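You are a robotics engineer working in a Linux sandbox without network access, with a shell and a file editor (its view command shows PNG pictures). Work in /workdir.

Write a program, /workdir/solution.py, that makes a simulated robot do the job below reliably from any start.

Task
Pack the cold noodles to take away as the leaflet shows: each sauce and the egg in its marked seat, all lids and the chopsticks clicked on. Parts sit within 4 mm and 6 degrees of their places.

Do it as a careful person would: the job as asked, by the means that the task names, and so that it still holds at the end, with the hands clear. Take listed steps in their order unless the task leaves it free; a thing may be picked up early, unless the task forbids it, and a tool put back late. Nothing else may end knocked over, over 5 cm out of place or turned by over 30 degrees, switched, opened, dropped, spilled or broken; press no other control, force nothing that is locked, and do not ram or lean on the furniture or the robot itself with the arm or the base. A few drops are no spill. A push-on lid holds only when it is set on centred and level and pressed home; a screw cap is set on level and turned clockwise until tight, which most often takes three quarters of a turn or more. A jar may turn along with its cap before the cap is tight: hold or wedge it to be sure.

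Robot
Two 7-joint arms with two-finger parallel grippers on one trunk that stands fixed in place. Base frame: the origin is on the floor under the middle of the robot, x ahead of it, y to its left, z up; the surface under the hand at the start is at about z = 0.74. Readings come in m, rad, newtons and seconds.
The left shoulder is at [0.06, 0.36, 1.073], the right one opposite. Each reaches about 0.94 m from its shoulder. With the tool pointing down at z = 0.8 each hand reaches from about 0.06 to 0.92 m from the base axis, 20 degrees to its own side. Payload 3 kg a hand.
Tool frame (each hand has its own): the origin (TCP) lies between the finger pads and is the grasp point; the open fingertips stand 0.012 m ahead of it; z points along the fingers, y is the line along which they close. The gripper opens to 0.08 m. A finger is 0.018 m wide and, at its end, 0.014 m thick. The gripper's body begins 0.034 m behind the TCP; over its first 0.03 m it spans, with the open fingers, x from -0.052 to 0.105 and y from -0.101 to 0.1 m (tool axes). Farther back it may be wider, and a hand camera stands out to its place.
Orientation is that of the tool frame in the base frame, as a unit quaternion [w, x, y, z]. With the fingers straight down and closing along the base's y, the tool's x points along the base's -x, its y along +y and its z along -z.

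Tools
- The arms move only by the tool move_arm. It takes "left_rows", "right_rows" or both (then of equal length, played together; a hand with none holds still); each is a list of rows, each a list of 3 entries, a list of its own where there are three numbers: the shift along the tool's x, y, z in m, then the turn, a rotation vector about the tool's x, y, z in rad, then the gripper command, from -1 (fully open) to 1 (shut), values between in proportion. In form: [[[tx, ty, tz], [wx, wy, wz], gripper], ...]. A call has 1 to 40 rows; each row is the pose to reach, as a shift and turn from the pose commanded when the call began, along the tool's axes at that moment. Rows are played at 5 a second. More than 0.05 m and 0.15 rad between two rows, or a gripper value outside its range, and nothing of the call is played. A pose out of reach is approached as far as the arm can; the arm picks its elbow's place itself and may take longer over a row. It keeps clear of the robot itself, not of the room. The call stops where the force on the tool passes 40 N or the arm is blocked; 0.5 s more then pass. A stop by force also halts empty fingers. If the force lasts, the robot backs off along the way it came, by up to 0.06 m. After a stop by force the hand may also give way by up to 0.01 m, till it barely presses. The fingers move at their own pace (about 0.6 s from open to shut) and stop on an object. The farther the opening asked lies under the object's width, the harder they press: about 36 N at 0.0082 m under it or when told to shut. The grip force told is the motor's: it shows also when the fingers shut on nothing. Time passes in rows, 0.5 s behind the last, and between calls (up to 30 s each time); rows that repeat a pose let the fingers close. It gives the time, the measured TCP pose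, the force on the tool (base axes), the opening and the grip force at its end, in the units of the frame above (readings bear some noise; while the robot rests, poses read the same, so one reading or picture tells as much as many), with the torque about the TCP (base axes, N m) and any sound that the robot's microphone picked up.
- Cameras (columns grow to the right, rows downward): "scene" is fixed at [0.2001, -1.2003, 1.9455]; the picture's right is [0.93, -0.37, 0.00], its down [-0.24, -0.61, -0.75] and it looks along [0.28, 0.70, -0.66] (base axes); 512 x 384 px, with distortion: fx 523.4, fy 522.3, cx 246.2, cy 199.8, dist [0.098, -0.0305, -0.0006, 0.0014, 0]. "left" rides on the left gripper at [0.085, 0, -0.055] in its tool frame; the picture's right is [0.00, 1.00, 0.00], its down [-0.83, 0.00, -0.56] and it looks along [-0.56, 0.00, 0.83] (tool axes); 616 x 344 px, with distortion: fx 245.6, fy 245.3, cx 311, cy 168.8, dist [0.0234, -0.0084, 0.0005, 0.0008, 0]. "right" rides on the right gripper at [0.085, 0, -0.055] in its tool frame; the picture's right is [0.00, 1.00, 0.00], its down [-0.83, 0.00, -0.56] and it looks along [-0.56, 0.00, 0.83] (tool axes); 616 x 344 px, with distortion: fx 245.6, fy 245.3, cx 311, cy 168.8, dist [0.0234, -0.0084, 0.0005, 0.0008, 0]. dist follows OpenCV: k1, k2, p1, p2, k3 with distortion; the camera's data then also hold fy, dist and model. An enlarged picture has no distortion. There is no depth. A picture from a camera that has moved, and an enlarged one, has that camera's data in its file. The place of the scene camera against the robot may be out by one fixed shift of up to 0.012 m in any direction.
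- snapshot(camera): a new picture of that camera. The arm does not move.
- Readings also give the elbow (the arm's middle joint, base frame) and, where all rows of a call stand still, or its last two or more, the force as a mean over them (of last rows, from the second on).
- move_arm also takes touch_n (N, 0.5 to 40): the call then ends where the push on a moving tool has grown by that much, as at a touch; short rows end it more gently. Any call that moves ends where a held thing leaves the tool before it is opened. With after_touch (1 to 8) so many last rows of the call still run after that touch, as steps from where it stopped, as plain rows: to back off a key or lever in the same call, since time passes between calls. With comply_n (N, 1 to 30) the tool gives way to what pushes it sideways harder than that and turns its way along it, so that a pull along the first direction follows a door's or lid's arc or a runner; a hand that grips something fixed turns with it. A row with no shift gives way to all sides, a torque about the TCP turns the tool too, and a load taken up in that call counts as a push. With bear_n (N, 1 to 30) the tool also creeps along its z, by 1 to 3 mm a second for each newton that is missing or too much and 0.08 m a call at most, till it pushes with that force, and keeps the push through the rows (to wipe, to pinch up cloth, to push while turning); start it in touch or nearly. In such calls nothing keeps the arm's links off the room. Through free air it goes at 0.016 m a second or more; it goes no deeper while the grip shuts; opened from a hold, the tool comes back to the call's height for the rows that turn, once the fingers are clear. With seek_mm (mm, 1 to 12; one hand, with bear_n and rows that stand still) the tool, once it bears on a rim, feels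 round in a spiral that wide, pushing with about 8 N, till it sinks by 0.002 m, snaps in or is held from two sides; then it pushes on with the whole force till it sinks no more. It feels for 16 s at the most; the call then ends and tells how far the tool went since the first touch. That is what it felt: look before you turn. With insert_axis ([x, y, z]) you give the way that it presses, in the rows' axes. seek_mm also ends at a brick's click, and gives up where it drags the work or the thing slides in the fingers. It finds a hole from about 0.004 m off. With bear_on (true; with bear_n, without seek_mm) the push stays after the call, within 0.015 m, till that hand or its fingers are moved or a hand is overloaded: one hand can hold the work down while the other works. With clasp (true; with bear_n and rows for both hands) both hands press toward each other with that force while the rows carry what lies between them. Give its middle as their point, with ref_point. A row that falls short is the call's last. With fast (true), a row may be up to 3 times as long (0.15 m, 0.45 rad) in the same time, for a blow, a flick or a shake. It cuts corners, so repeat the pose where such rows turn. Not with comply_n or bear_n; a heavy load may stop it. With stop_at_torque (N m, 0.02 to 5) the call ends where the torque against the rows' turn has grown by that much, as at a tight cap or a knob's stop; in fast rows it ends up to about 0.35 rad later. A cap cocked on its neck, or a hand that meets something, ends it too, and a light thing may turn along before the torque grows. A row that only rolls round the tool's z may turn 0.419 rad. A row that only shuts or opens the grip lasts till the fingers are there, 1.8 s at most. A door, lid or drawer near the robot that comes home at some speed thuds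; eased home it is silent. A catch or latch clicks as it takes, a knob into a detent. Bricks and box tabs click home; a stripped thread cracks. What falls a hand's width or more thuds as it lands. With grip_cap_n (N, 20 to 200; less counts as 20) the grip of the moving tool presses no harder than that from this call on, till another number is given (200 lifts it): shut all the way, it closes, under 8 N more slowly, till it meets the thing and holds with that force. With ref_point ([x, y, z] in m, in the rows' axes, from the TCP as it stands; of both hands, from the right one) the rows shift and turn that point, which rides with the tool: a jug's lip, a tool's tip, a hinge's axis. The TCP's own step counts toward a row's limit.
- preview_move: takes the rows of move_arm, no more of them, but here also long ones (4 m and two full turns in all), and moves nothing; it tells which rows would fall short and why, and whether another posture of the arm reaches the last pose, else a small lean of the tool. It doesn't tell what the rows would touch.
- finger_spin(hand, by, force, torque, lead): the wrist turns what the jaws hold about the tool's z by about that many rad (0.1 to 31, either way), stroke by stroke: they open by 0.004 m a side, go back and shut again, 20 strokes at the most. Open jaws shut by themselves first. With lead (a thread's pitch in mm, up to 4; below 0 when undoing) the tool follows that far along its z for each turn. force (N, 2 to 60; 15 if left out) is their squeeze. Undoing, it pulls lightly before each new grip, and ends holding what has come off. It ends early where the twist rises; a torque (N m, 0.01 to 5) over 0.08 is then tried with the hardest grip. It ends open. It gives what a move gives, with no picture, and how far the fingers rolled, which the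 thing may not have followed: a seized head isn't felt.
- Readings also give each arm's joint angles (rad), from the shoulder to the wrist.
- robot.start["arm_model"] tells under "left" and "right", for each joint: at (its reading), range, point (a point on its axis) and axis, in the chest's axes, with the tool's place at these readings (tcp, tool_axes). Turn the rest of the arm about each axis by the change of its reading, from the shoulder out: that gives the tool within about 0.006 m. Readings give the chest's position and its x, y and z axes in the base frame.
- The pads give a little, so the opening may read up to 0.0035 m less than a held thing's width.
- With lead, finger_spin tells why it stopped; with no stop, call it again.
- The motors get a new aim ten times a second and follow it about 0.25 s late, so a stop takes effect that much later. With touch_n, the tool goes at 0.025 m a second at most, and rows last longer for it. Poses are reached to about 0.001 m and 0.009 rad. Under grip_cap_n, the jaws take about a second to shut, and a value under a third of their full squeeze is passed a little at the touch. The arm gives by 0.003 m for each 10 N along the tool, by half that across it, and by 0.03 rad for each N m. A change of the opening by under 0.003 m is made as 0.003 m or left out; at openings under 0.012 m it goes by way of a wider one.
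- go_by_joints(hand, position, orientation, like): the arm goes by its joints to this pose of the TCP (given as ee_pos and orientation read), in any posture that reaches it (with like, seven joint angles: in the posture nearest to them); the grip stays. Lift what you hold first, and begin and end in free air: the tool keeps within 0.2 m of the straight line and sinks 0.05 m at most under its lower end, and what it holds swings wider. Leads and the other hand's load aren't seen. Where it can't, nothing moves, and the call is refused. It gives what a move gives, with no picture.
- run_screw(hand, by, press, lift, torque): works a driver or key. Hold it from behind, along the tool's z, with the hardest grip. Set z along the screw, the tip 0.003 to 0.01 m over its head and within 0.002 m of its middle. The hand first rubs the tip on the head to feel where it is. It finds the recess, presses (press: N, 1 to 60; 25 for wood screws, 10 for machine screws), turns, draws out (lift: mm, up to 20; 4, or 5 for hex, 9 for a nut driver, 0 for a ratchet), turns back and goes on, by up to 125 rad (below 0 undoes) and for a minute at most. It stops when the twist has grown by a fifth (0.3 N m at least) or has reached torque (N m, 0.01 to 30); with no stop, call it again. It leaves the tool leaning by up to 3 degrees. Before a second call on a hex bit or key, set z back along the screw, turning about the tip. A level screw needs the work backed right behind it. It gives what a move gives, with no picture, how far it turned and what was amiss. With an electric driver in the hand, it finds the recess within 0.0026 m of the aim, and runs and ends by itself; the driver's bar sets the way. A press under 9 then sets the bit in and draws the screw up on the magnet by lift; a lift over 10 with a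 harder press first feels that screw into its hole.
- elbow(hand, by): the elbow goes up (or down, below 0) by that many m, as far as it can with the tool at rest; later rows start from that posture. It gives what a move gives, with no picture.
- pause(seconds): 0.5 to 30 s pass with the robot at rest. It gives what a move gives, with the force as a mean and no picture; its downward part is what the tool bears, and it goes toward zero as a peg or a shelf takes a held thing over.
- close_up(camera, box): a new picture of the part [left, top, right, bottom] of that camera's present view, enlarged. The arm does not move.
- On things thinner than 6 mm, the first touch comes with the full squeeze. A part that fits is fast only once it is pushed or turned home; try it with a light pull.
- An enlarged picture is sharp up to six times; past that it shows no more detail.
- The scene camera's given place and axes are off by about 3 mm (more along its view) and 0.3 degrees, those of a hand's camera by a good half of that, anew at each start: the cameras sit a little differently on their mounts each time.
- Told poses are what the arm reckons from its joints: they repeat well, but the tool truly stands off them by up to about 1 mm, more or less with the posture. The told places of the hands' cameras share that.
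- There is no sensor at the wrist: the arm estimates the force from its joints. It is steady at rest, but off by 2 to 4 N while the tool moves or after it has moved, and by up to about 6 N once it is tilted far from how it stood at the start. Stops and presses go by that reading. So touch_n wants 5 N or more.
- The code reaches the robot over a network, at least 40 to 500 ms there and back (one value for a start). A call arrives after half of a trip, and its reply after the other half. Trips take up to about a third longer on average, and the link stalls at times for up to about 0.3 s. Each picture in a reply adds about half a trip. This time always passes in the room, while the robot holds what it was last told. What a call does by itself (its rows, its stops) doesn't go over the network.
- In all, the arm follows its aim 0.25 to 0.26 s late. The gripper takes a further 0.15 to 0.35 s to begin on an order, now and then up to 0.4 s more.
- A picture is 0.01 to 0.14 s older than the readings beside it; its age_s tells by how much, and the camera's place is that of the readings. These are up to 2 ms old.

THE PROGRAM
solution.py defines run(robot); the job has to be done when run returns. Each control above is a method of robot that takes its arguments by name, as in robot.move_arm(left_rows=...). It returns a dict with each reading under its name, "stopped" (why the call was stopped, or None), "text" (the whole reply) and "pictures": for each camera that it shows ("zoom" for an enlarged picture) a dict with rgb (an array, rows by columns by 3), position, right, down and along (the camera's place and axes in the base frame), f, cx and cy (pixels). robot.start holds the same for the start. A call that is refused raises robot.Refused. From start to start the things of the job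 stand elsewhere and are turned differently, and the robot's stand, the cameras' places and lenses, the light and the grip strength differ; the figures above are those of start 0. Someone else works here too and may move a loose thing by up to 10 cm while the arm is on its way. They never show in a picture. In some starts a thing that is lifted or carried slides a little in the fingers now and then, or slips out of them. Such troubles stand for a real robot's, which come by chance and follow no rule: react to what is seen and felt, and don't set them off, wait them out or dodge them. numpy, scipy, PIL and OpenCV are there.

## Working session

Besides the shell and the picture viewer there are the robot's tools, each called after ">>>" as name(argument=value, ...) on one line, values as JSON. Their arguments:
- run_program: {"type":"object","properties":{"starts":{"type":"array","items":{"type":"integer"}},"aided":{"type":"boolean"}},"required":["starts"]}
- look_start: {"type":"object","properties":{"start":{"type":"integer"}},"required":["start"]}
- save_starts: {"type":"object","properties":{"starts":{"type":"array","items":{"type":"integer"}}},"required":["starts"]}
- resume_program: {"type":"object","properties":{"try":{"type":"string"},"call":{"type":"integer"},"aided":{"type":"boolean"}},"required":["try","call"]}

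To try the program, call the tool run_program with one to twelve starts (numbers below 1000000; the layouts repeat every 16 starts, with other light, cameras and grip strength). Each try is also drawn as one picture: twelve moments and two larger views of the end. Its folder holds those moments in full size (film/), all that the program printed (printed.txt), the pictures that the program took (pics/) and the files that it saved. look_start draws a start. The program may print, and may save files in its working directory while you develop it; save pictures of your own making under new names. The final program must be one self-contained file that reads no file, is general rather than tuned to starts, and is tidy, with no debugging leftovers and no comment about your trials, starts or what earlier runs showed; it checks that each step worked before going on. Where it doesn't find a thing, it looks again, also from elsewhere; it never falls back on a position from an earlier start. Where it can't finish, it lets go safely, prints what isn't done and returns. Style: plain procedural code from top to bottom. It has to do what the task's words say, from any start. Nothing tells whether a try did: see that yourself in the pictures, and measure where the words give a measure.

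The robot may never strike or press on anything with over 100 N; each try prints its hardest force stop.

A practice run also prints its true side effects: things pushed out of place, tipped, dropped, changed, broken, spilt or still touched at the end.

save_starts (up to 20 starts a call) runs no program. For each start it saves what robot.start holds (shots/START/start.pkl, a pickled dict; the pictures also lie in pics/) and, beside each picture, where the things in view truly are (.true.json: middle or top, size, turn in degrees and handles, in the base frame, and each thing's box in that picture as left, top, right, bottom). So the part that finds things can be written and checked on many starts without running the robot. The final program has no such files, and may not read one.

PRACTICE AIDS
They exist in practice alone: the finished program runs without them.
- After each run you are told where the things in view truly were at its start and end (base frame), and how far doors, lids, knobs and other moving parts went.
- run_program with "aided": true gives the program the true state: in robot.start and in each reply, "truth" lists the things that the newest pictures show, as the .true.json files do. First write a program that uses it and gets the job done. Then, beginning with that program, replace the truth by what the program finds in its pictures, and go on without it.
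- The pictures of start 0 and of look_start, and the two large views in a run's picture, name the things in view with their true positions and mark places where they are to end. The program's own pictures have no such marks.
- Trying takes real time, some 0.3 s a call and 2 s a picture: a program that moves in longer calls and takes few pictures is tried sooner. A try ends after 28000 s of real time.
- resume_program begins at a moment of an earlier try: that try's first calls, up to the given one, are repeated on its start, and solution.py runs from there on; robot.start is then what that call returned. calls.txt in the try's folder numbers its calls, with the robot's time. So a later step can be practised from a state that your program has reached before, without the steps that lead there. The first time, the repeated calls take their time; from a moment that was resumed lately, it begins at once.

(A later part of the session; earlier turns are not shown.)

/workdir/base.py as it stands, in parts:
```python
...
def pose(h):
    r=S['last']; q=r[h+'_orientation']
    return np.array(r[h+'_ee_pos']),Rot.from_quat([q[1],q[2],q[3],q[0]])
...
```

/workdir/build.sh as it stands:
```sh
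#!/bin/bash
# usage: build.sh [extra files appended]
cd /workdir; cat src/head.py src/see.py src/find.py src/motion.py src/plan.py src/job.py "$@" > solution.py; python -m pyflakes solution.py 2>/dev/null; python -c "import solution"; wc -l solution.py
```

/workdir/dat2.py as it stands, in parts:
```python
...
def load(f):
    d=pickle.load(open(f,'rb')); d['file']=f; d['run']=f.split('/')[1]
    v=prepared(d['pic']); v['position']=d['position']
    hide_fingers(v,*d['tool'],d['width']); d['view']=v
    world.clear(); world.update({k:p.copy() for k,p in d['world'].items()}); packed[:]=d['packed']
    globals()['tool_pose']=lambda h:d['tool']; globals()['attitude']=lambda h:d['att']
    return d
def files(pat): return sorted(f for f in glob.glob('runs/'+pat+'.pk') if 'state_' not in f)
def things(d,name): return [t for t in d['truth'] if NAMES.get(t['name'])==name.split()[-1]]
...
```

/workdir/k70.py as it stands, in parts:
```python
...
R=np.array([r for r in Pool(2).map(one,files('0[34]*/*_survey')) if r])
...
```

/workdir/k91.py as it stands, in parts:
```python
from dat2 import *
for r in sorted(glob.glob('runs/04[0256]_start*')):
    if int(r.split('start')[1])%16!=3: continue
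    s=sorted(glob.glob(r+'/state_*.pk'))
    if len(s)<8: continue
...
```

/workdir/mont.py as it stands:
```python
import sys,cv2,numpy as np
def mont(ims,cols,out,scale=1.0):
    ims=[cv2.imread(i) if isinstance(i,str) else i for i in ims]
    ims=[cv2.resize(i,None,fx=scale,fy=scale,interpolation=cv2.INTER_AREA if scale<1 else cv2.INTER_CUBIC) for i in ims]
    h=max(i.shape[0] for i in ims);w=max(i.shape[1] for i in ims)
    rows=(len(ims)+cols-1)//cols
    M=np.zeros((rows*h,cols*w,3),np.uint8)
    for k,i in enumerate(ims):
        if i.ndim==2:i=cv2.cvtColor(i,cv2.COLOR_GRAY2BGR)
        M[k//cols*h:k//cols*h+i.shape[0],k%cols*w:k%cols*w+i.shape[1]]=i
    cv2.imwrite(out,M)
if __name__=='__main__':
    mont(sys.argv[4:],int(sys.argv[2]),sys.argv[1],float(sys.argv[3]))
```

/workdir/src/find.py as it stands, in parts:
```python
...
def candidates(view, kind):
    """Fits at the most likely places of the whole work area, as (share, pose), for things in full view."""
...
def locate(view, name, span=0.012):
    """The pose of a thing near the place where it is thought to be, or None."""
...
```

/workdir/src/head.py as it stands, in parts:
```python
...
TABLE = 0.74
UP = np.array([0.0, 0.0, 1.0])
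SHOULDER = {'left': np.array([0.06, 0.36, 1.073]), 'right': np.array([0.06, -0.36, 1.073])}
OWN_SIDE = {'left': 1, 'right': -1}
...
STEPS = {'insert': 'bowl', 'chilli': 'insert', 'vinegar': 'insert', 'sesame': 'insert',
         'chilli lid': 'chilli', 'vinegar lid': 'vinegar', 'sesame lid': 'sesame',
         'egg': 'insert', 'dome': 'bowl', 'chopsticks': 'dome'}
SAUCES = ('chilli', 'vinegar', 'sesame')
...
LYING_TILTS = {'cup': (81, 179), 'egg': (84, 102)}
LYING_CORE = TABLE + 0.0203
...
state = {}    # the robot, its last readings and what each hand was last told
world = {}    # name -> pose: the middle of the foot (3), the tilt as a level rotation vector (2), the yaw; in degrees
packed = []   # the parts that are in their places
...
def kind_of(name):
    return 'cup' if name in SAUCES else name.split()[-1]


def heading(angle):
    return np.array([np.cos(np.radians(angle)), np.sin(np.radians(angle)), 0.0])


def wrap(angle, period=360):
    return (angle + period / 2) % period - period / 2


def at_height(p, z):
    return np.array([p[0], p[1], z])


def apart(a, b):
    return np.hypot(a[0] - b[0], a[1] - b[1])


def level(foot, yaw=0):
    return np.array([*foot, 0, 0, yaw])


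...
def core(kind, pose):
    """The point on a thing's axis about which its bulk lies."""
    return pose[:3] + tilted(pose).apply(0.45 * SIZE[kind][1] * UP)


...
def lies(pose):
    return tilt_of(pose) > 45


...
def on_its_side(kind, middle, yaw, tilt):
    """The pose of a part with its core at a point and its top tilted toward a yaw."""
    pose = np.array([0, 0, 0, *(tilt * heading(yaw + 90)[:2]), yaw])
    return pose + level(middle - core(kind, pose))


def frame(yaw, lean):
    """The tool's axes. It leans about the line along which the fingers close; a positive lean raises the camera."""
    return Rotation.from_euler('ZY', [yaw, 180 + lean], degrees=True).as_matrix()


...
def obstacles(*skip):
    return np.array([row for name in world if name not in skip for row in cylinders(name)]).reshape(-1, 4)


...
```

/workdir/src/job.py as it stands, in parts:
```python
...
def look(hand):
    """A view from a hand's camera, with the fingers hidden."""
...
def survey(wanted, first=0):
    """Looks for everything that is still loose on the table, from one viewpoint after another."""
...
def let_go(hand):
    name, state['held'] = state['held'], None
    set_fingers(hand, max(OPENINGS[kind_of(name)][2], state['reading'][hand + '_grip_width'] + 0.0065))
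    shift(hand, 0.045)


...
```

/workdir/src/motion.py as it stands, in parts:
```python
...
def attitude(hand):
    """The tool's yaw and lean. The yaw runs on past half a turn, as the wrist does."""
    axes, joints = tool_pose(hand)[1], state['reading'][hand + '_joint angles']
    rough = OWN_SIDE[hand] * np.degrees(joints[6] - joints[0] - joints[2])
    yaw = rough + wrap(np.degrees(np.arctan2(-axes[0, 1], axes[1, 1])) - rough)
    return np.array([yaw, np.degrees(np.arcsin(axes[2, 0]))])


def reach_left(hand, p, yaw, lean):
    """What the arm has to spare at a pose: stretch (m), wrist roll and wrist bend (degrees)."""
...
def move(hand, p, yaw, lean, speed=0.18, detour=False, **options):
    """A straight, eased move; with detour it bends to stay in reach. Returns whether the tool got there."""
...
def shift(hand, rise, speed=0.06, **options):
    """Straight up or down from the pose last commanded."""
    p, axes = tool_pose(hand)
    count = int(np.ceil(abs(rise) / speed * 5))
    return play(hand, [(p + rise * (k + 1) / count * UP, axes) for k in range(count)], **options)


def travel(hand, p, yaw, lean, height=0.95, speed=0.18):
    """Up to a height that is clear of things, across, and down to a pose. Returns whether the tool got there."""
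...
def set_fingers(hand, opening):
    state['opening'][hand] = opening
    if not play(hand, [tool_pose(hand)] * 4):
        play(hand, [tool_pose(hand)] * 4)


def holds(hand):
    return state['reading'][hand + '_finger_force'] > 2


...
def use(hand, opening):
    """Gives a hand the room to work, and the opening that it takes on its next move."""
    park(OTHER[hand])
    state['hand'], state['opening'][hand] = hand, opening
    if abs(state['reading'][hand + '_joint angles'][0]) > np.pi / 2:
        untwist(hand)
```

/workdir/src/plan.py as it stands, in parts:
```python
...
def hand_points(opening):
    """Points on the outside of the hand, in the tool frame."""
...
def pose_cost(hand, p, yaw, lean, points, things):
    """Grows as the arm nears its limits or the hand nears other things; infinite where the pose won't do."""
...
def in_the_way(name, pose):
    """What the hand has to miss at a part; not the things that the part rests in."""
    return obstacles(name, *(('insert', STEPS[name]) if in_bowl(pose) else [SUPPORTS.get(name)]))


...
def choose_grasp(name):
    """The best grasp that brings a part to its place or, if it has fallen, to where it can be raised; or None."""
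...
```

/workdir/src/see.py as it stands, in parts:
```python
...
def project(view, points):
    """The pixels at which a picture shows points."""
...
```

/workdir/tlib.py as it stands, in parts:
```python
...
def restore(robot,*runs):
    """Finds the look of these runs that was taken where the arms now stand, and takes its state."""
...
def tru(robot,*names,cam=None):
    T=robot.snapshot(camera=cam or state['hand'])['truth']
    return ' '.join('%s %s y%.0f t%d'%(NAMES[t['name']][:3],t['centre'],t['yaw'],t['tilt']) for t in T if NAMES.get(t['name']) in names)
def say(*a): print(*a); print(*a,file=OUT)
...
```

View /workdir/runs/051_start193/film.png

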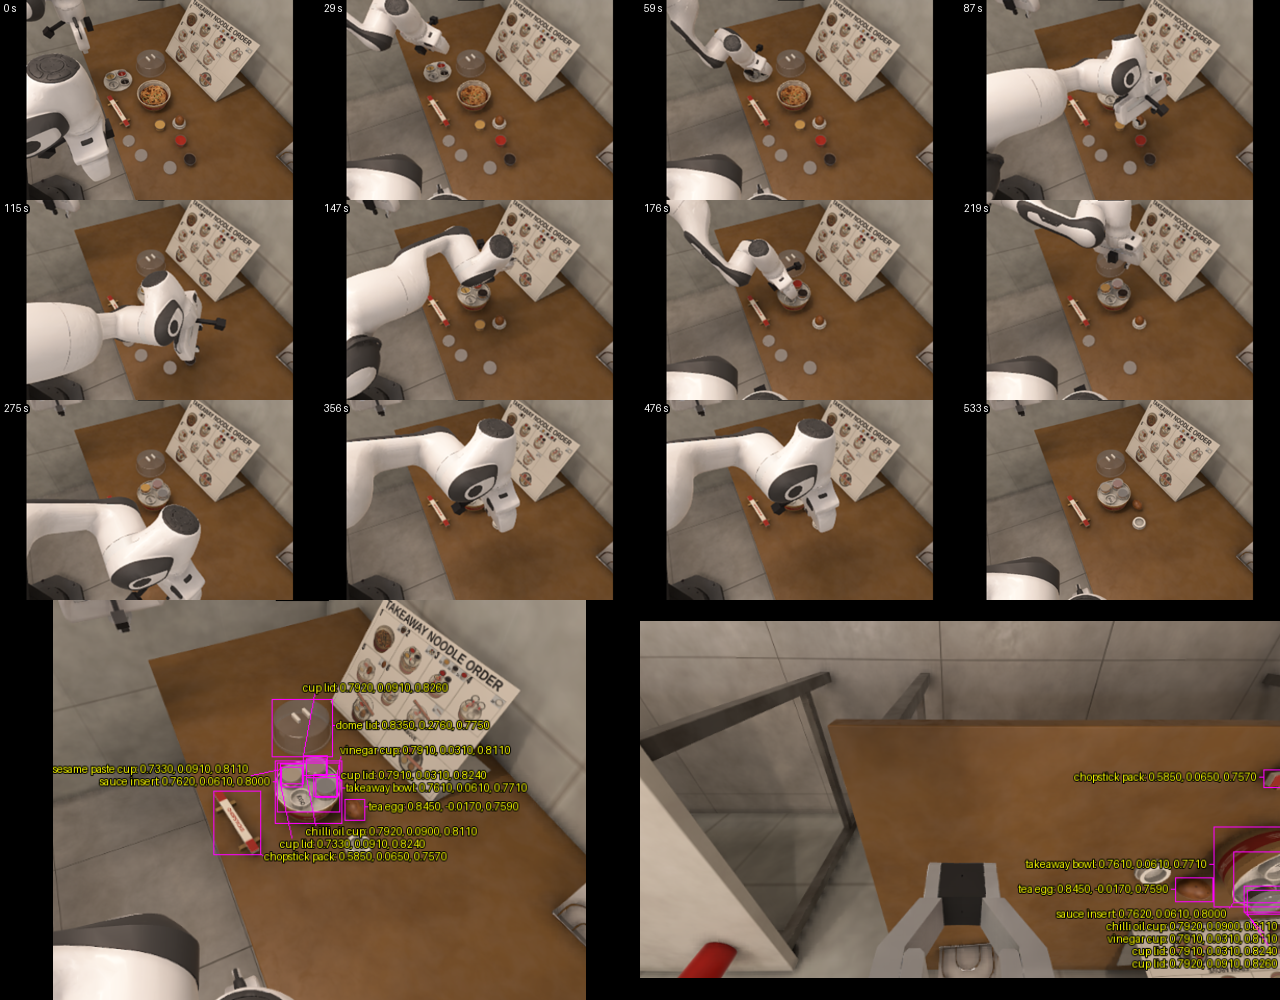

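```bash
cd /workdir; grep "survey egg" runs/051_start193/log.txt; cat > k92.py <<'E'
from dat2 import *
d=load(sorted(glob.glob('runs/051_start193/0*survey.pk'))[-2])
print(world['egg'],core('egg',world['egg']),things(d,'egg'))
print({k:v.round(3) for k,v in world.items()})
c=np.array([0.845,-0.017,0.7603])
T=in_the_way('egg',world['egg']); T=obstacles('egg')
for hand in SHOULDER:
  for lean in range(-30,50,5):
    out=[]
    for yaw in range(-270,270,5):
        if not -270 < OWN_SIDE[hand] * yaw < 150: continue
        p=c-0.005*frame(yaw,lean)[:,2]; s,r,b=reach_left(hand,p,yaw,lean)
        if s>-0.005 and r>4:
            q=p+hand_points(.066)@frame(yaw,lean).T
            g=np.maximum(np.hypot(q[:,None,0]-T[:,0],q[:,None,1]-T[:,1])-T[:,2],q[:,None,2]-T[:,3]).min()
            out.append((round(g*1000,1),yaw,round(s*1000)))
    print(hand,lean,[tuple(map(float,o)) for o in sorted(out)[::-1][:5]])
E
python k92.py
```

```text
  survey egg [ 0.813 -0.099  0.744  0.     0.     0.   ] err [-0.3  0.4  0.1] dyaw 0.0 tilt 0/0
  survey egg [ 0.804 -0.092  0.744  0.     0.     0.   ] err [-9.3  7.1  0.1] dyaw 0.0 tilt 0/0
  survey egg [  0.82   -0.035   0.765 -59.37   82.941  35.596] err [-24.5 -18.3  33.4] dyaw 0.0 tilt 102/102
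  survey egg [  0.843  -0.045   0.758 -83.879  -4.514  93.08 ] err [ -2.1 -27.9  25.8] dyaw 0.0 tilt 84/102
  survey egg [  0.83   -0.027   0.765 -48.787  89.576  28.575] err [-15.  -10.3  33.4] dyaw 0.0 tilt 102/102
  survey egg [  0.82   -0.035   0.765 -59.364  82.945  35.591] err [-25.  -18.5  33.4] dyaw 0.0 tilt 102/102
  survey egg [   0.843   -0.042    0.765 -101.997   -0.845   90.474] err [ -2.3 -25.2  33.4] dyaw 0.0 tilt 102/102
  survey egg [  0.823  -0.041   0.765 -85.388  55.793  56.839] err [-21.8 -24.2  33.4] dyaw 0.0 tilt 102/102
  survey egg [  0.828  -0.008   0.765  48.367  89.804 -28.306] err [-16.8   8.8  33.4] dyaw 0.0 tilt 102/102
  survey egg [  0.843  -0.043   0.758 -83.919  -3.682  92.512] err [ -1.9 -25.9  25.8] dyaw 0.0 tilt 84/102
  survey egg [  0.821  -0.035   0.765 -60.503  82.118  36.382] err [-23.5 -18.5  33.4] dyaw 0.0 tilt 102/102
  survey egg [  0.82   -0.035   0.765 -59.761  82.66   35.866] err [-25.2 -18.   33.4] dyaw 0.0 tilt 102/102Traceback (most recent call last):
  File "/workdir/k92.py", line 3, in <module>
    print(world['egg'],core('egg',world['egg']),things(d,'egg'))
          ~~~~~^^^^^^^
KeyError: 'egg'
```

```bash
cd /workdir; sed -i "s/^print(world\['egg'\].*/world.update(pickle.load(open('runs\/051_start193\/state_166.pk','rb'))['world']); world['egg']=on_its_side('egg',np.array([0.845,-0.017,0.7603]),36,102); print(things(d,'egg'))/" k92.py; python k92.py
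```

```text
[{'name': 'tea egg', 'centre': [0.845, -0.017, 0.759], 'size': [0.041, 0.041, 0.054], 'yaw': 16.0, 'tilt': 102, 'foot_top_z': [0.729, 0.789]}]
{'bowl': array([0.762, 0.061, 0.74 , 0.   , 0.   , 0.   ]), 'stand': array([ 0.813, -0.099,  0.74 ,  0.   ,  0.   ,  0.   ]), 'rest': array([ 0.585,  0.066,  0.74 ,  0.   ,  0.   , 98.696]), 'insert': array([  0.762,   0.061,   0.792,   0.   ,   0.   , -90.195]), 'chilli': array([  0.792,   0.09 ,   0.796,   0.   ,   0.   , 103.205]), 'vinegar': array([  0.792,   0.03 ,   0.796,   0.   ,   0.   , 119.756]), 'sesame': array([  0.733,   0.09 ,   0.796,   0.   ,   0.   , -20.047]), 'chilli lid': array([ 0.792,  0.09 ,  0.822,  0.   ,  0.   , -4.123]), 'vinegar lid': array([   0.792,    0.03 ,    0.82 ,    0.   ,    0.   , -127.395]), 'sesame lid': array([ 0.733,  0.091,  0.821,  0.   ,  0.   , 43.934]), 'dome': array([ 0.835,  0.276,  0.74 ,  0.   ,  0.   , 99.847]), 'chopsticks': array([ 0.585,  0.066,  0.75 ,  0.   ,  0.   , 98.665]), 'egg': array([  0.826,  -0.031,   0.765, -59.954,  82.52 ,  36.   ])}
left -30 [(-19.4, -5.0, 5.0), (-23.9, 10.0, -5.0), (-23.9, 0.0, 2.0), (-24.0, 5.0, -1.0), (-25.3, -10.0, 7.0)]
left -25 [(-17.2, -5.0, -4.0), (-25.3, -10.0, -2.0), (-34.8, -15.0, -1.0), (-40.8, -20.0, 0.0), (-42.4, -25.0, 0.0)]
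left -20 []
left -15 []
left -10 []
left -5 []
left 0 []
left 5 []
left 10 []
left 15 []
left 20 []
left 25 [(-17.2, -185.0, -4.0), (-20.4, -190.0, -2.0), (-23.7, -195.0, -1.0), (-24.3, -200.0, 0.0), (-25.2, -225.0, -3.0)]
left 30 [(-19.4, -185.0, 5.0), (-21.0, -190.0, 7.0), (-23.9, -170.0, -5.0), (-23.9, -180.0, 2.0), (-24.0, -175.0, -1.0)]
left 35 [(-21.4, -185.0, 11.0), (-21.4, -190.0, 13.0), (-25.9, -195.0, 15.0), (-27.2, -165.0, -3.0), (-27.2, -170.0, 2.0)]
left 40 [(-25.4, -185.0, 17.0), (-25.4, -190.0, 19.0), (-26.1, -195.0, 20.0), (-27.5, 110.0, -2.0), (-28.9, -180.0, 15.0)]
left 45 [(-25.9, -195.0, 22.0), (-27.3, 110.0, 1.0), (-29.5, -190.0, 22.0), (-29.6, -200.0, 23.0), (-30.0, -185.0, 21.0)]
right -30 [(-9.1, 70.0, -1.0), (-11.5, 65.0, 4.0), (-14.1, 60.0, 8.0), (-18.0, 55.0, 12.0), (-19.4, -5.0, 14.0)]
right -25 [(-13.1, 65.0, -3.0), (-14.4, 60.0, 1.0), (-17.2, -5.0, 6.0), (-20.1, 55.0, 4.0), (-20.8, 45.0, 9.0)]
right -20 [(-16.1, -5.0, -4.0), (-17.9, 0.0, -1.0), (-18.1, 5.0, 0.0), (-19.2, 45.0, -1.0), (-19.2, 40.0, 1.0)]
right -15 []
right -10 []
right -5 []
right 0 []
right 5 []
right 10 []
right 15 []
right 20 [(-14.9, 175.0, -4.0), (-17.9, 180.0, -1.0), (-18.1, 185.0, 0.0), (-19.2, 225.0, -1.0), (-19.2, 220.0, 1.0)]
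right 25 [(-17.2, 175.0, 6.0), (-20.4, 170.0, 3.0), (-20.8, 220.0, 11.0), (-20.8, 215.0, 13.0), (-20.8, 210.0, 14.0)]
right 30 [(-9.1, -110.0, -1.0), (-11.5, -115.0, 4.0), (-19.4, 175.0, 14.0), (-21.0, 170.0, 10.0), (-23.9, 215.0, 21.0)]
right 35 [(-7.6, -105.0, -2.0), (-9.2, -110.0, 4.0), (-10.2, -115.0, 9.0), (-13.7, -120.0, 14.0), (-19.7, -125.0, 18.0)]
right 40 [(-7.7, -105.0, 2.0), (-9.2, -110.0, 8.0), (-10.2, -115.0, 14.0), (-12.4, -120.0, 19.0), (-18.0, -125.0, 23.0)]
right 45 [(-5.5, -100.0, -4.0), (-7.6, -105.0, 5.0), (-9.2, -110.0, 11.0), (-10.2, -115.0, 17.0), (-11.0, -120.0, 22.0)]
```

```bash
cd /workdir; cat > k93.py <<'E'
import glob,re,os,collections
n=0; C=collections.Counter()
for r in sorted(glob.glob('runs/0[2-5]?_start*')):
    if not os.path.exists(r+'/log.txt'): continue
    L=open(r+'/log.txt').read().split('\n')
    if not any('PACK insert' in l for l in L) or 'ts' in open(r+'/solution.py').read()[-900:].split(): continue
    if '_ts' in open(r+'/solution.py').read() or 'emul' in open(r+'/solution.py').read(): continue
    n+=1; cur=None
    for i,l in enumerate(L):
        if l.startswith('=== PACK'): cur=l[9:].split(' call')[0]
        if l.startswith('NOTE slip'):
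            C[cur]+=1
            was=[x for x in L[:i] if x.startswith('  locate '+cur+' [')]
            nxt=[x for x in L[i:] if x.startswith('  survey '+cur+' [')]
            if cur in('egg','chilli','vinegar','sesame') and was:
                print(r[5:],cur,re.findall(r'\[.*?\]',was[-1])[0][:22],'->',nxt and re.findall(r'\[.*?\]',nxt[0])[0][:48], [x for x in L[i-1:i]][0][12:50])
print(n,C)
E
python k93.py; cat ts.py
```

```text
031_start41 sesame [ 0.6935 -0.0755  0.74 -> [ 0.684 -0.07   0.74   0.     0.     0.   ] 6 136.2 stopped in row 6 (left hand): 
035_start48 sesame [ 0.7289 -0.1021  0.74 -> [ 0.732 -0.086  0.74   0.     0.     0.   ] 1 136.4 stopped in row 6 (left hand): 
035_start51 vinegar [ 0.7023 -0.2548  0.74 -> [ 0.698 -0.272  0.74   0.     0.     0.   ] 4 102.8 stopped in row 6 (right hand):
035_start61 egg [ 0.8124 -0.1099  0.74 -> [ 0.813 -0.11   0.744  0.     0.     0.   ] 18 395.5 stopped in row 6 (right hand)
036_start64 chilli [ 0.7869 -0.2088  0.74 -> [ 0.761 -0.231  0.74   0.     0.     0.   ] 5 62.5 stopped in row 5 (right hand): 
037_start74 egg [   0.6432    0.2993   -> [  0.644   0.293   0.765 -47.641 -90.191 152.156 85 391.1 stopped in row 4 (left hand):
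037_start74 egg [   0.6486    0.3009   -> [  0.634   0.395   0.765  22.565  99.473 -12.781 08 438.9 stopped in row 8 (left hand):
037_start80 egg [0.7223 0.024  0.7961  -> [] 71 346.1 stopped in row 9 (left hand):
037_start86 chilli [ 0.7611  0.0699  0.79 -> [] 9 87.6 stopped in row 16 (right hand):
037_start88 chilli [  0.7049  -0.1837   0 -> [ 0.739 -0.216  0.74   0.     0.     0.   ] 0 142.8 stopped in row 5 (right hand):
038_start106 vinegar [  0.6881  -0.2315   0 -> [0.61  0.212 0.74  0.    0.    0.   ] 1 162.5 stopped in row 8 (right hand):
038_start108 vinegar [  0.648   -0.2098   0 -> [0.613 0.255 0.74  0.    0.    0.   ] 1 188.7 stopped in row 8 (left hand): 
038_start108 egg [  0.615    0.2256   0 -> [  0.659   0.217   0.758  83.964   2.472 -88.314 97 432.2 stopped in row 8 (left hand):
039_start107 chilli [ 0.7914  0.0915  0.79 -> [] 0 105.1 stopped in row 5 (right hand):
039_start108 sesame [ 0.7134 -0.1225  0.74 -> [   0.687   -0.142    0.758   52.481  -61.699 -1 08 224.0 stopped in row 5 (right hand)
040_start122 egg [ 0.8013 -0.1433  0.74 -> [ 0.799 -0.146  0.744  0.     0.     0.   ] 64 270.1 stopped in row 6 (right hand)
041_start134 egg [ 0.8379 -0.1269  0.76 -> [ 0.848 -0.121  0.744  0.     0.     0.   ] 07 257.1 stopped in row 5 (right hand)
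042_start143 vinegar [ 0.7986 -0.2584  0.74 -> [ 0.841 -0.226  0.74   0.     0.     0.   ] 3 91.5 stopped in row 10 (right hand):
042_start146 egg [ 0.8131 -0.168   0.74 -> [ 0.812 -0.167  0.744  0.     0.     0.   ] 76 334.1 stopped in row 4 (right hand)
045_start160 vinegar [ 0.6941 -0.2927  0.74 -> [] 2 116.9 stopped in row 15 (right hand)
051_start193 egg [ 0.8135 -0.0993  0.74 -> [  0.82   -0.035   0.765 -59.37   82.941  35.596 75 331.1 stopped in row 6 (right hand)
051_start195 vinegar [ 0.7019 -0.2546  0.74 -> [   0.723   -0.375    0.758   70.582  -39.739 -1 4 108.7 stopped in row 6 (right hand):
138 Counter({'egg': 9, 'insert': 8, 'dome': 7, 'vinegar': 6, 'chilli': 4, 'vinegar lid': 3, 'sesame': 3, 'sesame lid': 1})

# emulated slips in the cross move
_rng=np.random.default_rng(); S={'armed':None,'done':set()}
def _picked(r,n,*a):
    if r and n not in S['done'] and not lies(world[n]) and _rng.random()<0.45: S['armed']=[n,0,_rng.uniform(0.1,1.0)]
    S['done'].add(n)
wrapf('pick_up',_picked)
_getattr=Spy.__getattr__
def _ga(s,n):
    g=_getattr(s,n)
    if n!='move_arm': return g
    def h(**k):
        A=S['armed']
        if A and state['held']:
            key=[x for x in k if x.endswith('_rows')][0]; rows=k[key]; A[1]+=1
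            if A[1]==2:
                cut=int(A[2]*min(len(rows)-1,17)); w=state['reading'][state['hand']+'_grip_width']+0.007
                k[key]=[r if i<cut else [r[0],r[1],float(1-w/0.04)] for i,r in enumerate(rows[:cut+4])]
                r=dict(g(**k)); r['stopped']='test'; S['armed']=None
                s.r.pause(seconds=2)
                T=[t for c in ('scene','left','right') for t in s.r.snapshot(camera=c)['truth'] if NAMES.get(t['name'])==A[0].split()[-1]]
                p=r[state['hand']+'_ee_pos']; T.sort(key=lambda t:apart(t['centre'],p))
                note('DROP %s %s'%(A[0],T and '%s t%d b%.0f'%(np.round(T[0]['centre'],2),T[0]['tilt'],1000*apart(T[0]['centre'],world['bowl'])))); return r
        return g(**k)
    return h
Spy.__getattr__=_ga
_note=note
def note(s):
    if s.startswith(('DROP','CRASH','nograsp','reach')): _note(s)
    else: print('NOTE',s)
```

```bash
cd /workdir; cat > k94.py <<'E'
from dat2 import *
import time,collections
rng=np.random.default_rng(int(sys.argv[1])); name0=sys.argv[3]
runs={}
for r in sorted(glob.glob('runs/04[0256]_start*')):
    if len(glob.glob(r+'/state_*.pk'))==10: runs[int(r.split('start')[1])%16]=sorted(glob.glob(r+'/state_*.pk'))
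t0=time.time(); R=[]
while time.time()-t0<float(sys.argv[2]):
    k=rng.integers(16); name=name0 if name0=='egg' else SAUCES[rng.integers(3)]
    S=pickle.load(open(runs[k][list(STEPS).index(name)],'rb')); world.clear(); world.update(S['world']); packed[:]=S['packed']
    kind=kind_of(name)
    for _ in range(100):
        c=at_height(world[name],LYING_CORE)+[*rng.normal(0,.055,2),0]; o=obstacles(name)
        if (np.hypot(*(o[:,:2]-c[:2]).T)-o[:,2]).min()>0.021: break
    up=kind=='cup' and rng.random()<.6
    world[name]=level(at_height(c,TABLE)) if up else on_its_side(kind,c,rng.uniform(0,360),LYING_TILTS[kind][rng.integers(2)*(kind=='egg')])
    g=choose_grasp(name); res='ok'
    if g is None:
        W=dict(world); fix=[]
        for a in range(0,360,45):
            d=level(0.04*heading(a))
            if apart(W['bowl']+d,c)<apart(W['bowl'],c): continue
            for n in ['bowl',*packed]: world[n]=W[n]+d
            if choose_grasp(name): fix.append(a)
        world.update(W)
        for n in ['bowl',*packed]: world[n]=W[n]+level([0,.4,0])
        world.update(W)
        res='fix' if fix else 'no'
        o=obstacles(name,'bowl',*packed)
        print(k,name,'up' if up else 'lie',c[:2].round(3),'bowl gap %.0f'%(1000*(apart(c,W['bowl'])-.097)),'other gap %.0f'%(1000*((np.hypot(*(o[:,:2]-c[:2]).T)-o[:,2]).min()-.021)),fix,flush=True)
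    R.append(res)
print(collections.Counter(R))
E
(timeout 560 python k94.py 1 400 egg > o1.txt &  timeout 560 python k94.py 2 400 cup > o2.txt; wait); cat o1.txt o2.txt
```

```text
7 egg lie [ 0.89  -0.082] bowl gap 63 other gap 6 [45, 90, 135, 180]
Counter({'ok': 25, 'fix': 1})
6 sesame lie [ 0.751 -0.141] bowl gap 85 other gap 58 [0, 45, 90, 135, 180]
8 sesame lie [ 0.659 -0.082] bowl gap 67 other gap 26 [0, 45, 90, 135, 315]
7 chilli lie [ 0.724 -0.153] bowl gap 109 other gap 22 []
12 chilli lie [ 0.786 -0.018] bowl gap 7 other gap 84 [0, 45, 90, 135]
8 vinegar lie [ 0.893 -0.237] bowl gap 215 other gap 84 []
10 sesame lie [ 0.712 -0.069] bowl gap 48 other gap 41 [0, 45, 90]
8 sesame lie [ 0.795 -0.062] bowl gap 17 other gap 16 [45, 90, 135, 180]
12 chilli lie [ 0.853 -0.012] bowl gap 26 other gap 115 [135]
15 sesame lie [ 0.853 -0.182] bowl gap 154 other gap 0 []
10 sesame lie [ 0.794 -0.082] bowl gap 46 other gap 10 []
3 chilli lie [ 0.88  -0.275] bowl gap 230 other gap 130 []
8 chilli lie [ 0.758 -0.185] bowl gap 132 other gap 9 []
6 sesame lie [ 0.746 -0.135] bowl gap 78 other gap 62 [45, 90, 135, 180]
0 chilli lie [ 0.776 -0.13 ] bowl gap 86 other gap 0 []
4 vinegar lie [ 0.793 -0.095] bowl gap 31 other gap 18 []
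12 chilli lie [ 0.778 -0.03 ] bowl gap 19 other gap 70 [45, 90]
8 vinegar lie [ 0.883 -0.223] bowl gap 198 other gap 67 []
6 chilli lie [ 0.689 -0.142] bowl gap 91 other gap 25 []
7 chilli up [ 0.847 -0.077] bowl gap 38 other gap 7 [90, 135, 180]
2 chilli lie [ 0.686 -0.06 ] bowl gap 58 other gap 20 []
8 sesame lie [ 0.741 -0.072] bowl gap 23 other gap 40 [90, 135, 180]
11 vinegar lie [ 0.87  -0.265] bowl gap 247 other gap 130 []
Counter({'ok': 137, 'no': 12, 'fix': 10})
```

```bash
cd /workdir; cat > k95.py <<'E'
from dat2 import *
import time,collections
rng=np.random.default_rng(int(sys.argv[1]))
runs={}
for r in sorted(glob.glob('runs/04[0256]_start*')):
    if len(glob.glob(r+'/state_*.pk'))==10: runs[int(r.split('start')[1])%16]=sorted(glob.glob(r+'/state_*.pk'))
def feasible(name,turn,back):
    kind=kind_of(name); pose=world[name]; T=in_the_way(name,pose); pts=hand_points(.066)
    for hand in SHOULDER:
        for lean in range(-30,50,5):
            for yaw in pose[5]+turn+np.array([-720,-360,0,360]):
                if all(pose_cost(hand,core(kind,pose)-back*frame(yaw,l)[:,2],yaw,l,pts,T)<np.inf for l in [lean]+[max(lean,0)]*LOOK): return True
    return False
t0=time.time(); R=collections.Counter(); n=0
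while time.time()-t0<float(sys.argv[2]):
    k=rng.integers(16); name='egg' if sys.argv[3]=='egg' else SAUCES[rng.integers(3)]
    S=pickle.load(open(runs[k][list(STEPS).index(name)],'rb')); world.clear(); world.update(S['world']); packed[:]=S['packed']
    kind=kind_of(name)
    for _ in range(100):
        c=at_height(world[name],LYING_CORE)+[*rng.normal(0,.055,2),0]; o=obstacles(name)
        if (np.hypot(*(o[:,:2]-c[:2]).T)-o[:,2]).min()>0.021: break
    world[name]=on_its_side(kind,c,rng.uniform(0,360),LYING_TILTS[kind][0]); n+=1
    for LOOK in (1,0):
      for back in (.005,.009,.015):
        ok=False
        for label,turns in (('0',(0,180)),('15',(15,-15,165,195)),('30',(30,-30,150,210)),('any',(45,60,75,90,105,120,135,225,240,255,270,285,300,315))):
            ok=ok or any(feasible(name,t,back) for t in turns)
            R[LOOK,back,label]+=not ok
print(n)
for k in sorted(R): print(k,R[k])
E
(timeout 560 python k95.py 1 300 egg > o1.txt &  timeout 560 python k95.py 2 300 cup > o2.txt; wait); paste o1.txt o2.txt
```

```text
995	1986
(0, 0.005, '0') 352	(0, 0.005, '0') 361
(0, 0.005, '15') 253	(0, 0.005, '15') 210
(0, 0.005, '30') 198	(0, 0.005, '30') 103
(0, 0.005, 'any') 139	(0, 0.005, 'any') 19
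(0, 0.009, '0') 337	(0, 0.009, '0') 321
(0, 0.009, '15') 239	(0, 0.009, '15') 178
(0, 0.009, '30') 185	(0, 0.009, '30') 84
(0, 0.009, 'any') 124	(0, 0.009, 'any') 17
(0, 0.015, '0') 308	(0, 0.015, '0') 237
(0, 0.015, '15') 212	(0, 0.015, '15') 127
(0, 0.015, '30') 166	(0, 0.015, '30') 46
(0, 0.015, 'any') 98	(0, 0.015, 'any') 8
(1, 0.005, '0') 352	(1, 0.005, '0') 371
(1, 0.005, '15') 253	(1, 0.005, '15') 220
(1, 0.005, '30') 198	(1, 0.005, '30') 112
(1, 0.005, 'any') 139	(1, 0.005, 'any') 26
(1, 0.009, '0') 337	(1, 0.009, '0') 324
(1, 0.009, '15') 239	(1, 0.009, '15') 183
(1, 0.009, '30') 185	(1, 0.009, '30') 87
(1, 0.009, 'any') 124	(1, 0.009, 'any') 21
(1, 0.015, '0') 308	(1, 0.015, '0') 240
(1, 0.015, '15') 212	(1, 0.015, '15') 130
(1, 0.015, '30') 166	(1, 0.015, '30') 47
(1, 0.015, 'any') 98	(1, 0.015, 'any') 11
```

```bash
cd /workdir; cat tq.py | tail -30; grep -A60 "PACK vinegar call" runs/051_start195/log.txt | cut -c1-200 | head -80
```

```text
exec(open('/workdir/tlib.py').read())
def _test(robot):
    hand=restore(robot,'042_start143','045_start160')
    state['held']=None
    survey(['vinegar']); pack('vinegar'); say(tru(robot,'vinegar','insert'))
=== PACK vinegar call 45
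 grasp vinegar {'cost': 0.69, 'hand': 'right', 'wide': 0.06, 'offset': 0, 'goal': [0.82, 0.01, 0.8, 0.0, 0.0, 0.0], 'take': [86, 35], 'put': [-110, 35]}
 look 10 go_over right call 49 t 100.7
  locate vinegar [ 0.7018 -0.2543  0.74    0.      0.      0.    ] err [-0.2 -0.3  0. ] dyaw 0.0 tilt 0/0
  go_over vinegar True call 49
   move True call 50 off [-0.4 -0.5  0.3] [-0.2  0.1] F [-0.2, 0.0, 2.4]
 look 11 pick_up right call 51 t 102.5
  locate vinegar [ 0.7019 -0.2546  0.74    0.      0.      0.    ] err [-0.1 -0.6  0. ] dyaw 0.0 tilt 0/0
   move True call 52 off [-0.1  0.4  0.2] [0.2 0.2] F [0.1, -0.2, 1.3]
   fingers 0.0400 0.0453 18.9
  pick_up vinegar True call 53
   >> call 54 108.7 stopped in row 6 (right hand): the held thing left the tool; the commanded pose is now the measured one
NOTE slip@54
   move False call 54 off [-0.2 -0.3 -8.8] [-0.1 -0.2] F [0.5, 0.6, 0.4]
  set_down vinegar False call 54
NOTE set_down(vinegar)@54
NOTE survey(vinegar)@54
 look 12 survey right call 57 t 114.6
 look 13 survey right call 59 t 120.0
 look 14 survey right call 61 t 148.0
 look 15 survey left call 64 t 169.6
  survey bowl [0.794 0.04  0.74  0.    0.    0.   ] err [0.6 0.4 0. ] dyaw 0.0 tilt 0/0
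  survey dome [ 0.866  0.244  0.74   0.     0.    59.878] err [-2.1 -2.   0. ] dyaw -0.1 tilt 0/0
  survey chopsticks [ 0.623  0.055  0.751  0.     0.    95.94 ] err [-0.6 -1.5 -1.3] dyaw -0.1 tilt 0/0
  survey egg [ 0.907 -0.1    0.744  0.     0.     0.   ] err [-1.9 -2.9  0.1] dyaw 0.0 tilt 0/0
  survey vinegar [   0.723   -0.375    0.758   70.582  -39.739 -119.38 ] err [ 4.2 14.1 12.2] dyaw 0.0 tilt 81/81
  survey sesame [ 0.752 -0.136  0.74   0.     0.     0.   ] err [-0.8 -1.4  0. ] dyaw 0.0 tilt 0/0
  survey chilli lid [ 0.605 -0.086  0.74   0.     0.     0.   ] err [-0.9 -1.7  0.5] dyaw 0.0 tilt 0/0
  survey vinegar lid [ 0.634 -0.177  0.74   0.     0.     0.   ] err [-0.9 -1.6  0.5] dyaw 0.0 tilt 0/0
  survey sesame lid [ 0.589 -0.288  0.74   0.     0.     0.   ] err [-1.6 -1.5  0.5] dyaw 0.0 tilt 0/0
 grasp vinegar {'cost': 1.29, 'hand': 'right', 'wide': 0.07, 'offset': 0.0, 'goal': [0.82, 0.01, 0.8, 0.0, 0.0, -119.38], 'take': [60.62, -30.0], 'put': [-102.0, 51.0]}
 look 16 go_over right call 68 t 192.7
  locate vinegar [   0.7253   -0.3766    0.7582   70.5574  -39.7825 -119.4157] err [ 6.3 12.4 12.2] dyaw 0.0 tilt 81/81
  go_over vinegar True call 68
   move True call 69 off [ 0.9 -0.2  0.3] [ 0.3 -0.1] F [-0.3, 1.3, 1.2]
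 look 17 pick_up right call 70 t 195.8
  locate vinegar [   0.726    -0.3764    0.7582   69.897   -40.9317 -120.3532] err [ 7.  12.6 12.2] dyaw 0.0 tilt 81/81
   move True call 71 off [ 0.2  0.3 -0.2] [-0.   0.3] F [0.7, 0.5, -0.7]
   fingers 0.0400 0.0447 19.1
  pick_up vinegar True call 72
 look 18 set_down right call 76 t 212.4
  in_fingers vinegar change [-0.1 -0.1  0.5 -0.   0.  -0. ] err [-0.5  0.1  0.2] dyaw 0.0 tilt 1/1 w 0.0444 17.7
  locate insert [  0.7922   0.0406   0.7925   0.       0.     -90.0087] err [-0.8  0.6  0.5] dyaw -0.0 tilt 0/0
   move True call 79 off [0.  0.6 1.4] [0.  0.1] F [-0.4, 0.2, 3.3]
   fingers 0.0520 0.0524 0.1
  set_down vinegar True call 81
 look 19 sits_in_place right call 82 t 221.4
  locate vinegar [ 0.8219  0.0114  0.7959  0.      0.     78.0884] err [-0.1  0.4 -0.1] dyaw 0.0 tilt 0/0
  sits vinegar True [ 0.1  0.6 -0.1  0.   0.   0. ]
=== PACK sesame call 82
 grasp sesame {'cost': 0.24, 'hand': 'right', 'wide': 0.06, 'offset': 0, 'goal': [0.76, 0.07, 0.8, 0.0, 0.0, 0.0], 'take': [110, 20], 'put': [174, 20]}
 look 20 go_over right call 87 t 235.5
  locate sesame [ 0.7534 -0.135   0.74    0.      0.      0.    ] err [0.4 0.  0. ] dyaw 0.0 tilt 0/0
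  go_over sesame True call 87
   move True call 88 off [ 0.7  0.3 -0.7] [-0.4 -0.1] F [-1.2, 1.1, 0.2]
 look 21 pick_up right call 89 t 237.4
  locate sesame [ 0.7536 -0.1355  0.74    0.      0.      0.    ] err [ 0.6 -0.5  0. ] dyaw 0.0 tilt 0/0
   move True call 90 off [-1.2  0.1  0.8] [0.1 0. ] F [-0.4, 0.2, 0.7]
   fingers 0.0400 0.0444 18.3
  pick_up sesame True call 91
 look 22 set_down right call 94 t 247.6
```

```bash
cd /workdir; cat > tq.py <<'E'

exec(open('/workdir/tlib.py').read())
def _test(robot):
    hand=restore(robot,'051_start195')
    state['held']=None
    survey(['vinegar']); name='vinegar'; hand='right'
    for turn,back in ((30,.005),(45,.005),(60,.005),(75,.005),(90,.005),(105,.005),(120,.005),(135,.005),(150,.005),(90,.011),(60,.011),(120,.011),(30,.009)):
        use(hand,.066); c=core('cup',world[name])
        travel(hand,c+.07*UP,attitude(hand)[0] if turn!=30 else 60,0,.85)
        pose=locate(look(hand),name)
        if pose is None: survey([name]); use(hand,.066); travel(hand,core('cup',world[name])+.07*UP,60,0); pose=locate(look(hand),name)
        if pose is None or not lies(pose): say('not lying',pose); break
        world[name]=pose; yaw=wrap(pose[5]+turn-60,180)+60; c=core('cup',pose); p=c+back*UP
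        move(hand,p+.04*UP,yaw,0); move(hand,p,yaw,0,.05,touch_n=9); before=tru(robot,name)
        for o in (.040,.033,.026):
            set_fingers(hand,o)
            if holds(hand): break
        a='%.4f %.1f'%(state['reading'][hand+'_grip_width'],state['reading'][hand+'_finger_force']); gripped=tru(robot,name)
        state['held']=name; shift(hand,.1,.12); q=np.array([.70,-.33,p[2]]); move(hand,q+.1*UP,yaw,0); up=tru(robot,name); h=holds(hand)
        move(hand,q+.02*UP,yaw,0); move(hand,q,yaw,0,.02,touch_n=7); let_go(hand); robot.pause(seconds=1)
        say(turn,back,'|',before,'|',o,a,gripped,'| up',h,up,'| end',tru(robot,name))
E
./build.sh dev.py tq.py
```

```text
1215 solution.py
```

>>> resume_program(try="051_start195", call=64, aided=true)

```text
start 195: the program ran to its end; ended at 642 s after 267 calls; force stops 0; side effects: none; picture: runs/052_start195/film.png
truly, at the start (base frame, m): takeaway bowl middle [0.793, 0.04, 0.771], turned -92.0 degrees; sauce insert middle [0.64, 0.279, 0.748], turned -98.0 degrees; chilli oil cup middle [0.827, -0.165, 0.755], turned -112.0 degrees; vinegar cup middle [0.702, -0.254, 0.755], turned -129.0 degrees; sesame paste cup middle [0.753, -0.135, 0.755], turned -82.0 degrees; tea egg middle [0.909, -0.097, 0.771], turned -91.0 degrees; cup lid middle [0.606, -0.084, 0.744], turned -96.0 degrees; cup lid middle [0.635, -0.175, 0.744], turned -80.0 degrees; cup lid middle [0.591, -0.286, 0.744], turned -75.0 degrees; dome lid middle [0.868, 0.246, 0.775], turned -120.0 degrees; chopstick pack middle [0.624, 0.056, 0.757], turned -84.0 degrees; chopstick rest middle [0.625, 0.051, 0.746], turned -84.0 degrees
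truly, at the end (base frame, m): takeaway bowl middle [0.793, 0.04, 0.771], turned -92.0 degrees; sauce insert middle [0.793, 0.04, 0.8], turned -90.0 degrees; chilli oil cup middle [0.823, 0.071, 0.811], turned -170.0 degrees; vinegar cup middle [0.701, -0.33, 0.761], turned -2.0 degrees; sesame paste cup middle [0.753, -0.135, 0.755], turned -82.0 degrees; tea egg middle [0.909, -0.097, 0.771], turned -91.0 degrees; cup lid middle [0.606, -0.084, 0.744], turned -96.0 degrees; cup lid middle [0.635, -0.175, 0.744], turned -80.0 degrees; cup lid middle [0.591, -0.286, 0.744], turned -75.0 degrees; dome lid middle [0.868, 0.246, 0.775], turned -120.0 degrees; chopstick pack middle [0.624, 0.056, 0.757], turned -84.0 degrees; egg stand middle [0.909, -0.097, 0.747], turned -91.0 degrees; chopstick rest middle [0.625, 0.051, 0.746], turned -84.0 degrees; paper napkins middle [1.126, -0.45, 0.806], turned -82.0 degrees; napkin holder middle [1.126, -0.45, 0.787], turned -82.0 degrees
vin [0.703, -0.33, 0.761] y150 t81 | 0.04 0.0495 29.3 vin [0.705, -0.33, 0.761] y149 t82 | up True vin [0.702, -0.33, 0.861] y149 t82 | end vin [0.705, -0.332, 0.761] y149 t82
60 0.005 | vin [0.705, -0.332, 0.761] y149 t82 | 0.026 0.0240 24.1 vin [0.698, -0.325, 0.763] y123 t88 | up True vin [0.693, -0.323, 0.862] y123 t88 | end vin [0.69, -0.323, 0.761] y122 t81
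75 0.005 | vin [0.69, -0.323, 0.761] y122 t81 | 0.026 0.0260 0.7 vin [0.691, -0.326, 0.761] y100 t84 | up False vin [0.696, -0.331, 0.851] y99 t84 | end vin [0.696, -0.331, 0.761] y99 t81
90 0.005 | vin [0.696, -0.331, 0.761] y99 t81 | 0.026 0.0264 1.4 vin [0.694, -0.331, 0.761] y98 t83 | up False vin [0.697, -0.33, 0.851] y98 t82 | end vin [0.697, -0.334, 0.761] y98 t81
105 0.005 | vin [0.697, -0.334, 0.761] y98 t81 | 0.026 0.0264 0.4 vin [0.696, -0.334, 0.761] y113 t83 | up False vin [0.697, -0.331, 0.851] y112 t81 | end vin [0.698, -0.33, 0.761] y113 t81
120 0.005 | vin [0.698, -0.33, 0.761] y113 t81 | 0.026 0.0249 2.9 vin [0.689, -0.328, 0.762] y145 t88 | up True vin [0.691, -0.327, 0.861] y145 t88 | end vin [0.689, -0.325, 0.761] y143 t81
135 0.005 | vin [0.689, -0.325, 0.761] y143 t81 | 0.04 0.0495 32.0 vin [0.689, -0.323, 0.761] y144 t82 | up True vin [0.698, -0.329, 0.86] y143 t82 | end vin [0.697, -0.327, 0.761] y146 t81
150 0.005 | vin [0.697, -0.327, 0.761] y146 t81 | 0.04 0.0497 30.3 vin [0.695, -0.323, 0.761] y145 t81 | up True vin [0.7, -0.328, 0.862] y145 t82 | end vin [0.698, -0.327, 0.761] y145 t82
90 0.011 | vin [0.698, -0.327, 0.761] y145 t82 | 0.026 0.0264 1.9 vin [0.696, -0.33, 0.761] y146 t82 | up False vin [0.698, -0.333, 0.857] y147 t84 | end vin [0.698, -0.333, 0.761] y147 t82
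60 0.011 | vin [0.698, -0.333, 0.761] y147 t82 | 0.026 0.0251 28.6 vin [0.694, -0.328, 0.761] y119 t82 | up True vin [0.694, -0.325, 0.86] y119 t82 | end vin [0.699, -0.334, 0.761] y119 t81
120 0.011 | vin [0.699, -0.334, 0.761] y119 t81 | 0.026 0.0260 0.1 vin [0.72, -0.352, 0.761] y90 t82 | up False vin [0.72, -0.352, 0.761] y90 t82 | end vin [0.726, -0.357, 0.761] y-2 t82
30 0.009 | vin [0.726, -0.357, 0.761] y-2 t82 | 0.04 0.0486 28.4 vin [0.728, -0.358, 0.761] y-5 t82 | up True vin [0.702, -0.331, 0.861] y-6 t82 | end vin [0.701, -0.33, 0.761] y-2 t82
packed 2 t=639 cpu=119 | ins0.0 chi1.3 !!vin361.4 dz-50 t82 !!ses205.0 dz-56 !!lid266.7 dz-81 !!lid118.5 dz-81 !!lid124.6 dz-81 !!egg180.9 dz-52 !!dom219.2 dz-57 y-30 !!cho309.3 dz-102 y36 | survey(vinegar)@0; slip@50; slip@207; survey(vinegar)@242
```

```bash
cd /workdir; head -5 runs/052_start195/printed.txt | cut -c1-250; grep -n -B8 -A3 "slip@50" runs/052_start195/log.txt | cut -c1-200 | head -30; cat > k96.py <<'E'
from dat2 import *
ims=[]
for f in files('051_start195/01[2-5]*'):
    d=load(f); v=d['view']; t=things(d,'vinegar')
    world.update(pickle.load(open('runs/051_start195/state_045.pk','rb'))['world'])
    print(f,t and t[0]['centre'])
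    c=np.array([.72,-.389,.7603]); 
    v['cup']=candidates(v,'cup')
    print([(round(s,2),p[:2].round(3)) for s,p in v['cup'] if apart(p,c)<.06], [(round(s,2),p.round(3)) for s,p in candidates(v,'fallen cup') if apart(p,c)<.06], project(v,c))
    ims.append(v['rgb'][:,:,::-1])
cv2.imwrite('m.png',np.vstack([np.hstack(ims[:2]),np.hstack(ims[2:])]))
E
python k96.py
```

```text
restored /workdir/runs/051_start195/015_survey.pk 0.0003
30 0.005 | vin [0.719, -0.389, 0.761] y149 t81 | 0.04 0.0493 30.6 vin [0.721, -0.389, 0.761] y149 t82 | up True vin [0.703, -0.33, 0.862] y150 t82 | end vin [0.703, -0.33, 0.761] y150 t81
45 0.005 | vin [0.703, -0.33, 0.761] y150 t81 | 0.04 0.0495 29.3 vin [0.705, -0.33, 0.761] y149 t82 | up True vin [0.702, -0.33, 0.861] y149 t82 | end vin [0.705, -0.332, 0.761] y149 t82
60 0.005 | vin [0.705, -0.332, 0.761] y149 t82 | 0.026 0.0240 24.1 vin [0.698, -0.325, 0.763] y123 t88 | up True vin [0.693, -0.323, 0.862] y123 t88 | end vin [0.69, -0.323, 0.761] y122 t81
75 0.005 | vin [0.69, -0.323, 0.761] y122 t81 | 0.026 0.0260 0.7 vin [0.691, -0.326, 0.761] y100 t84 | up False vin [0.696, -0.331, 0.851] y99 t84 | end vin [0.696, -0.331, 0.761] y99 t81
26-   fingers 0.0560 0.0563 0.1
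27-45 0.005 | vin [0.703, -0.33, 0.761] y150 t81 | 0.04 0.0495 29.3 vin [0.705, -0.33, 0.761] y149 t82 | up True vin [0.702, -0.33, 0.861] y149 t82 | end vin [0.705, -0.332, 0.761] y149 t82
28- look 5 _test right call 44 t 268.2
29-  locate vinegar [   0.7118   -0.3199    0.7582   71.8364  -37.4238 -117.5177] err [ 6.8 12.1 12.2] dyaw 0.0 tilt 81/82
30-   move True call 46 off [-0.2 -0.2 -0.4] [-0.1  0.1] F [0.2, 0.5, 0.6]
31-   fingers 0.0400 0.0405 0.0
32-   fingers 0.0330 0.0334 0.1
33-   >> call 50 280.3 stopped in row 2 (right hand): the held thing left the tool; the commanded pose is now the measured one
34:NOTE slip@50
35-   fingers 0.0260 0.024 24.1
36-   move True call 57 off [0.4 0.7 1.3] [-0.1  0. ] F [0.7, 1.0, 3.5]
37-   fingers 0.0520 0.0517 0.1
runs/051_start195/012_survey.pk [0.719, -0.389, 0.761]
[(np.float64(0.49), array([ 0.709, -0.373])), (np.float64(0.37), array([ 0.72 , -0.396]))] [(np.float64(0.49), array([  0.723,  -0.394,   0.758, -69.225, -42.059, 121.282])), (np.float64(0.6), array([  0.719,  -0.405,   0.758, -79.797, -13.909,  99.887]))] [100.7787 130.0344]
runs/051_start195/013_survey.pk [0.719, -0.389, 0.761]
[(np.float64(0.35), array([ 0.711, -0.373])), (np.float64(0.4), array([ 0.716, -0.39 ]))] [(np.float64(0.55), array([   0.725,   -0.375,    0.758,   67.485,  -44.798, -123.577]))] [173.366   91.9194]
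runs/051_start195/014_survey.pk [0.719, -0.389, 0.761]
[(np.float64(0.42), array([ 0.698, -0.366]))] [] [194.3421 213.0607]
runs/051_start195/015_survey.pk [0.719, -0.389, 0.761]
[(np.float64(0.3), array([ 0.706, -0.363])), (np.float64(0.28), array([ 0.721, -0.398])), (np.float64(0.4), array([ 0.707, -0.38 ]))] [(np.float64(0.69), array([   0.723,   -0.375,    0.758,   70.582,  -39.739, -119.38 ])), (np.float64(0.64), array([   0.723,   -0.374,    0.758,   70.712,  -39.507, -119.192]))] [ 59.3908 131.8351]
```

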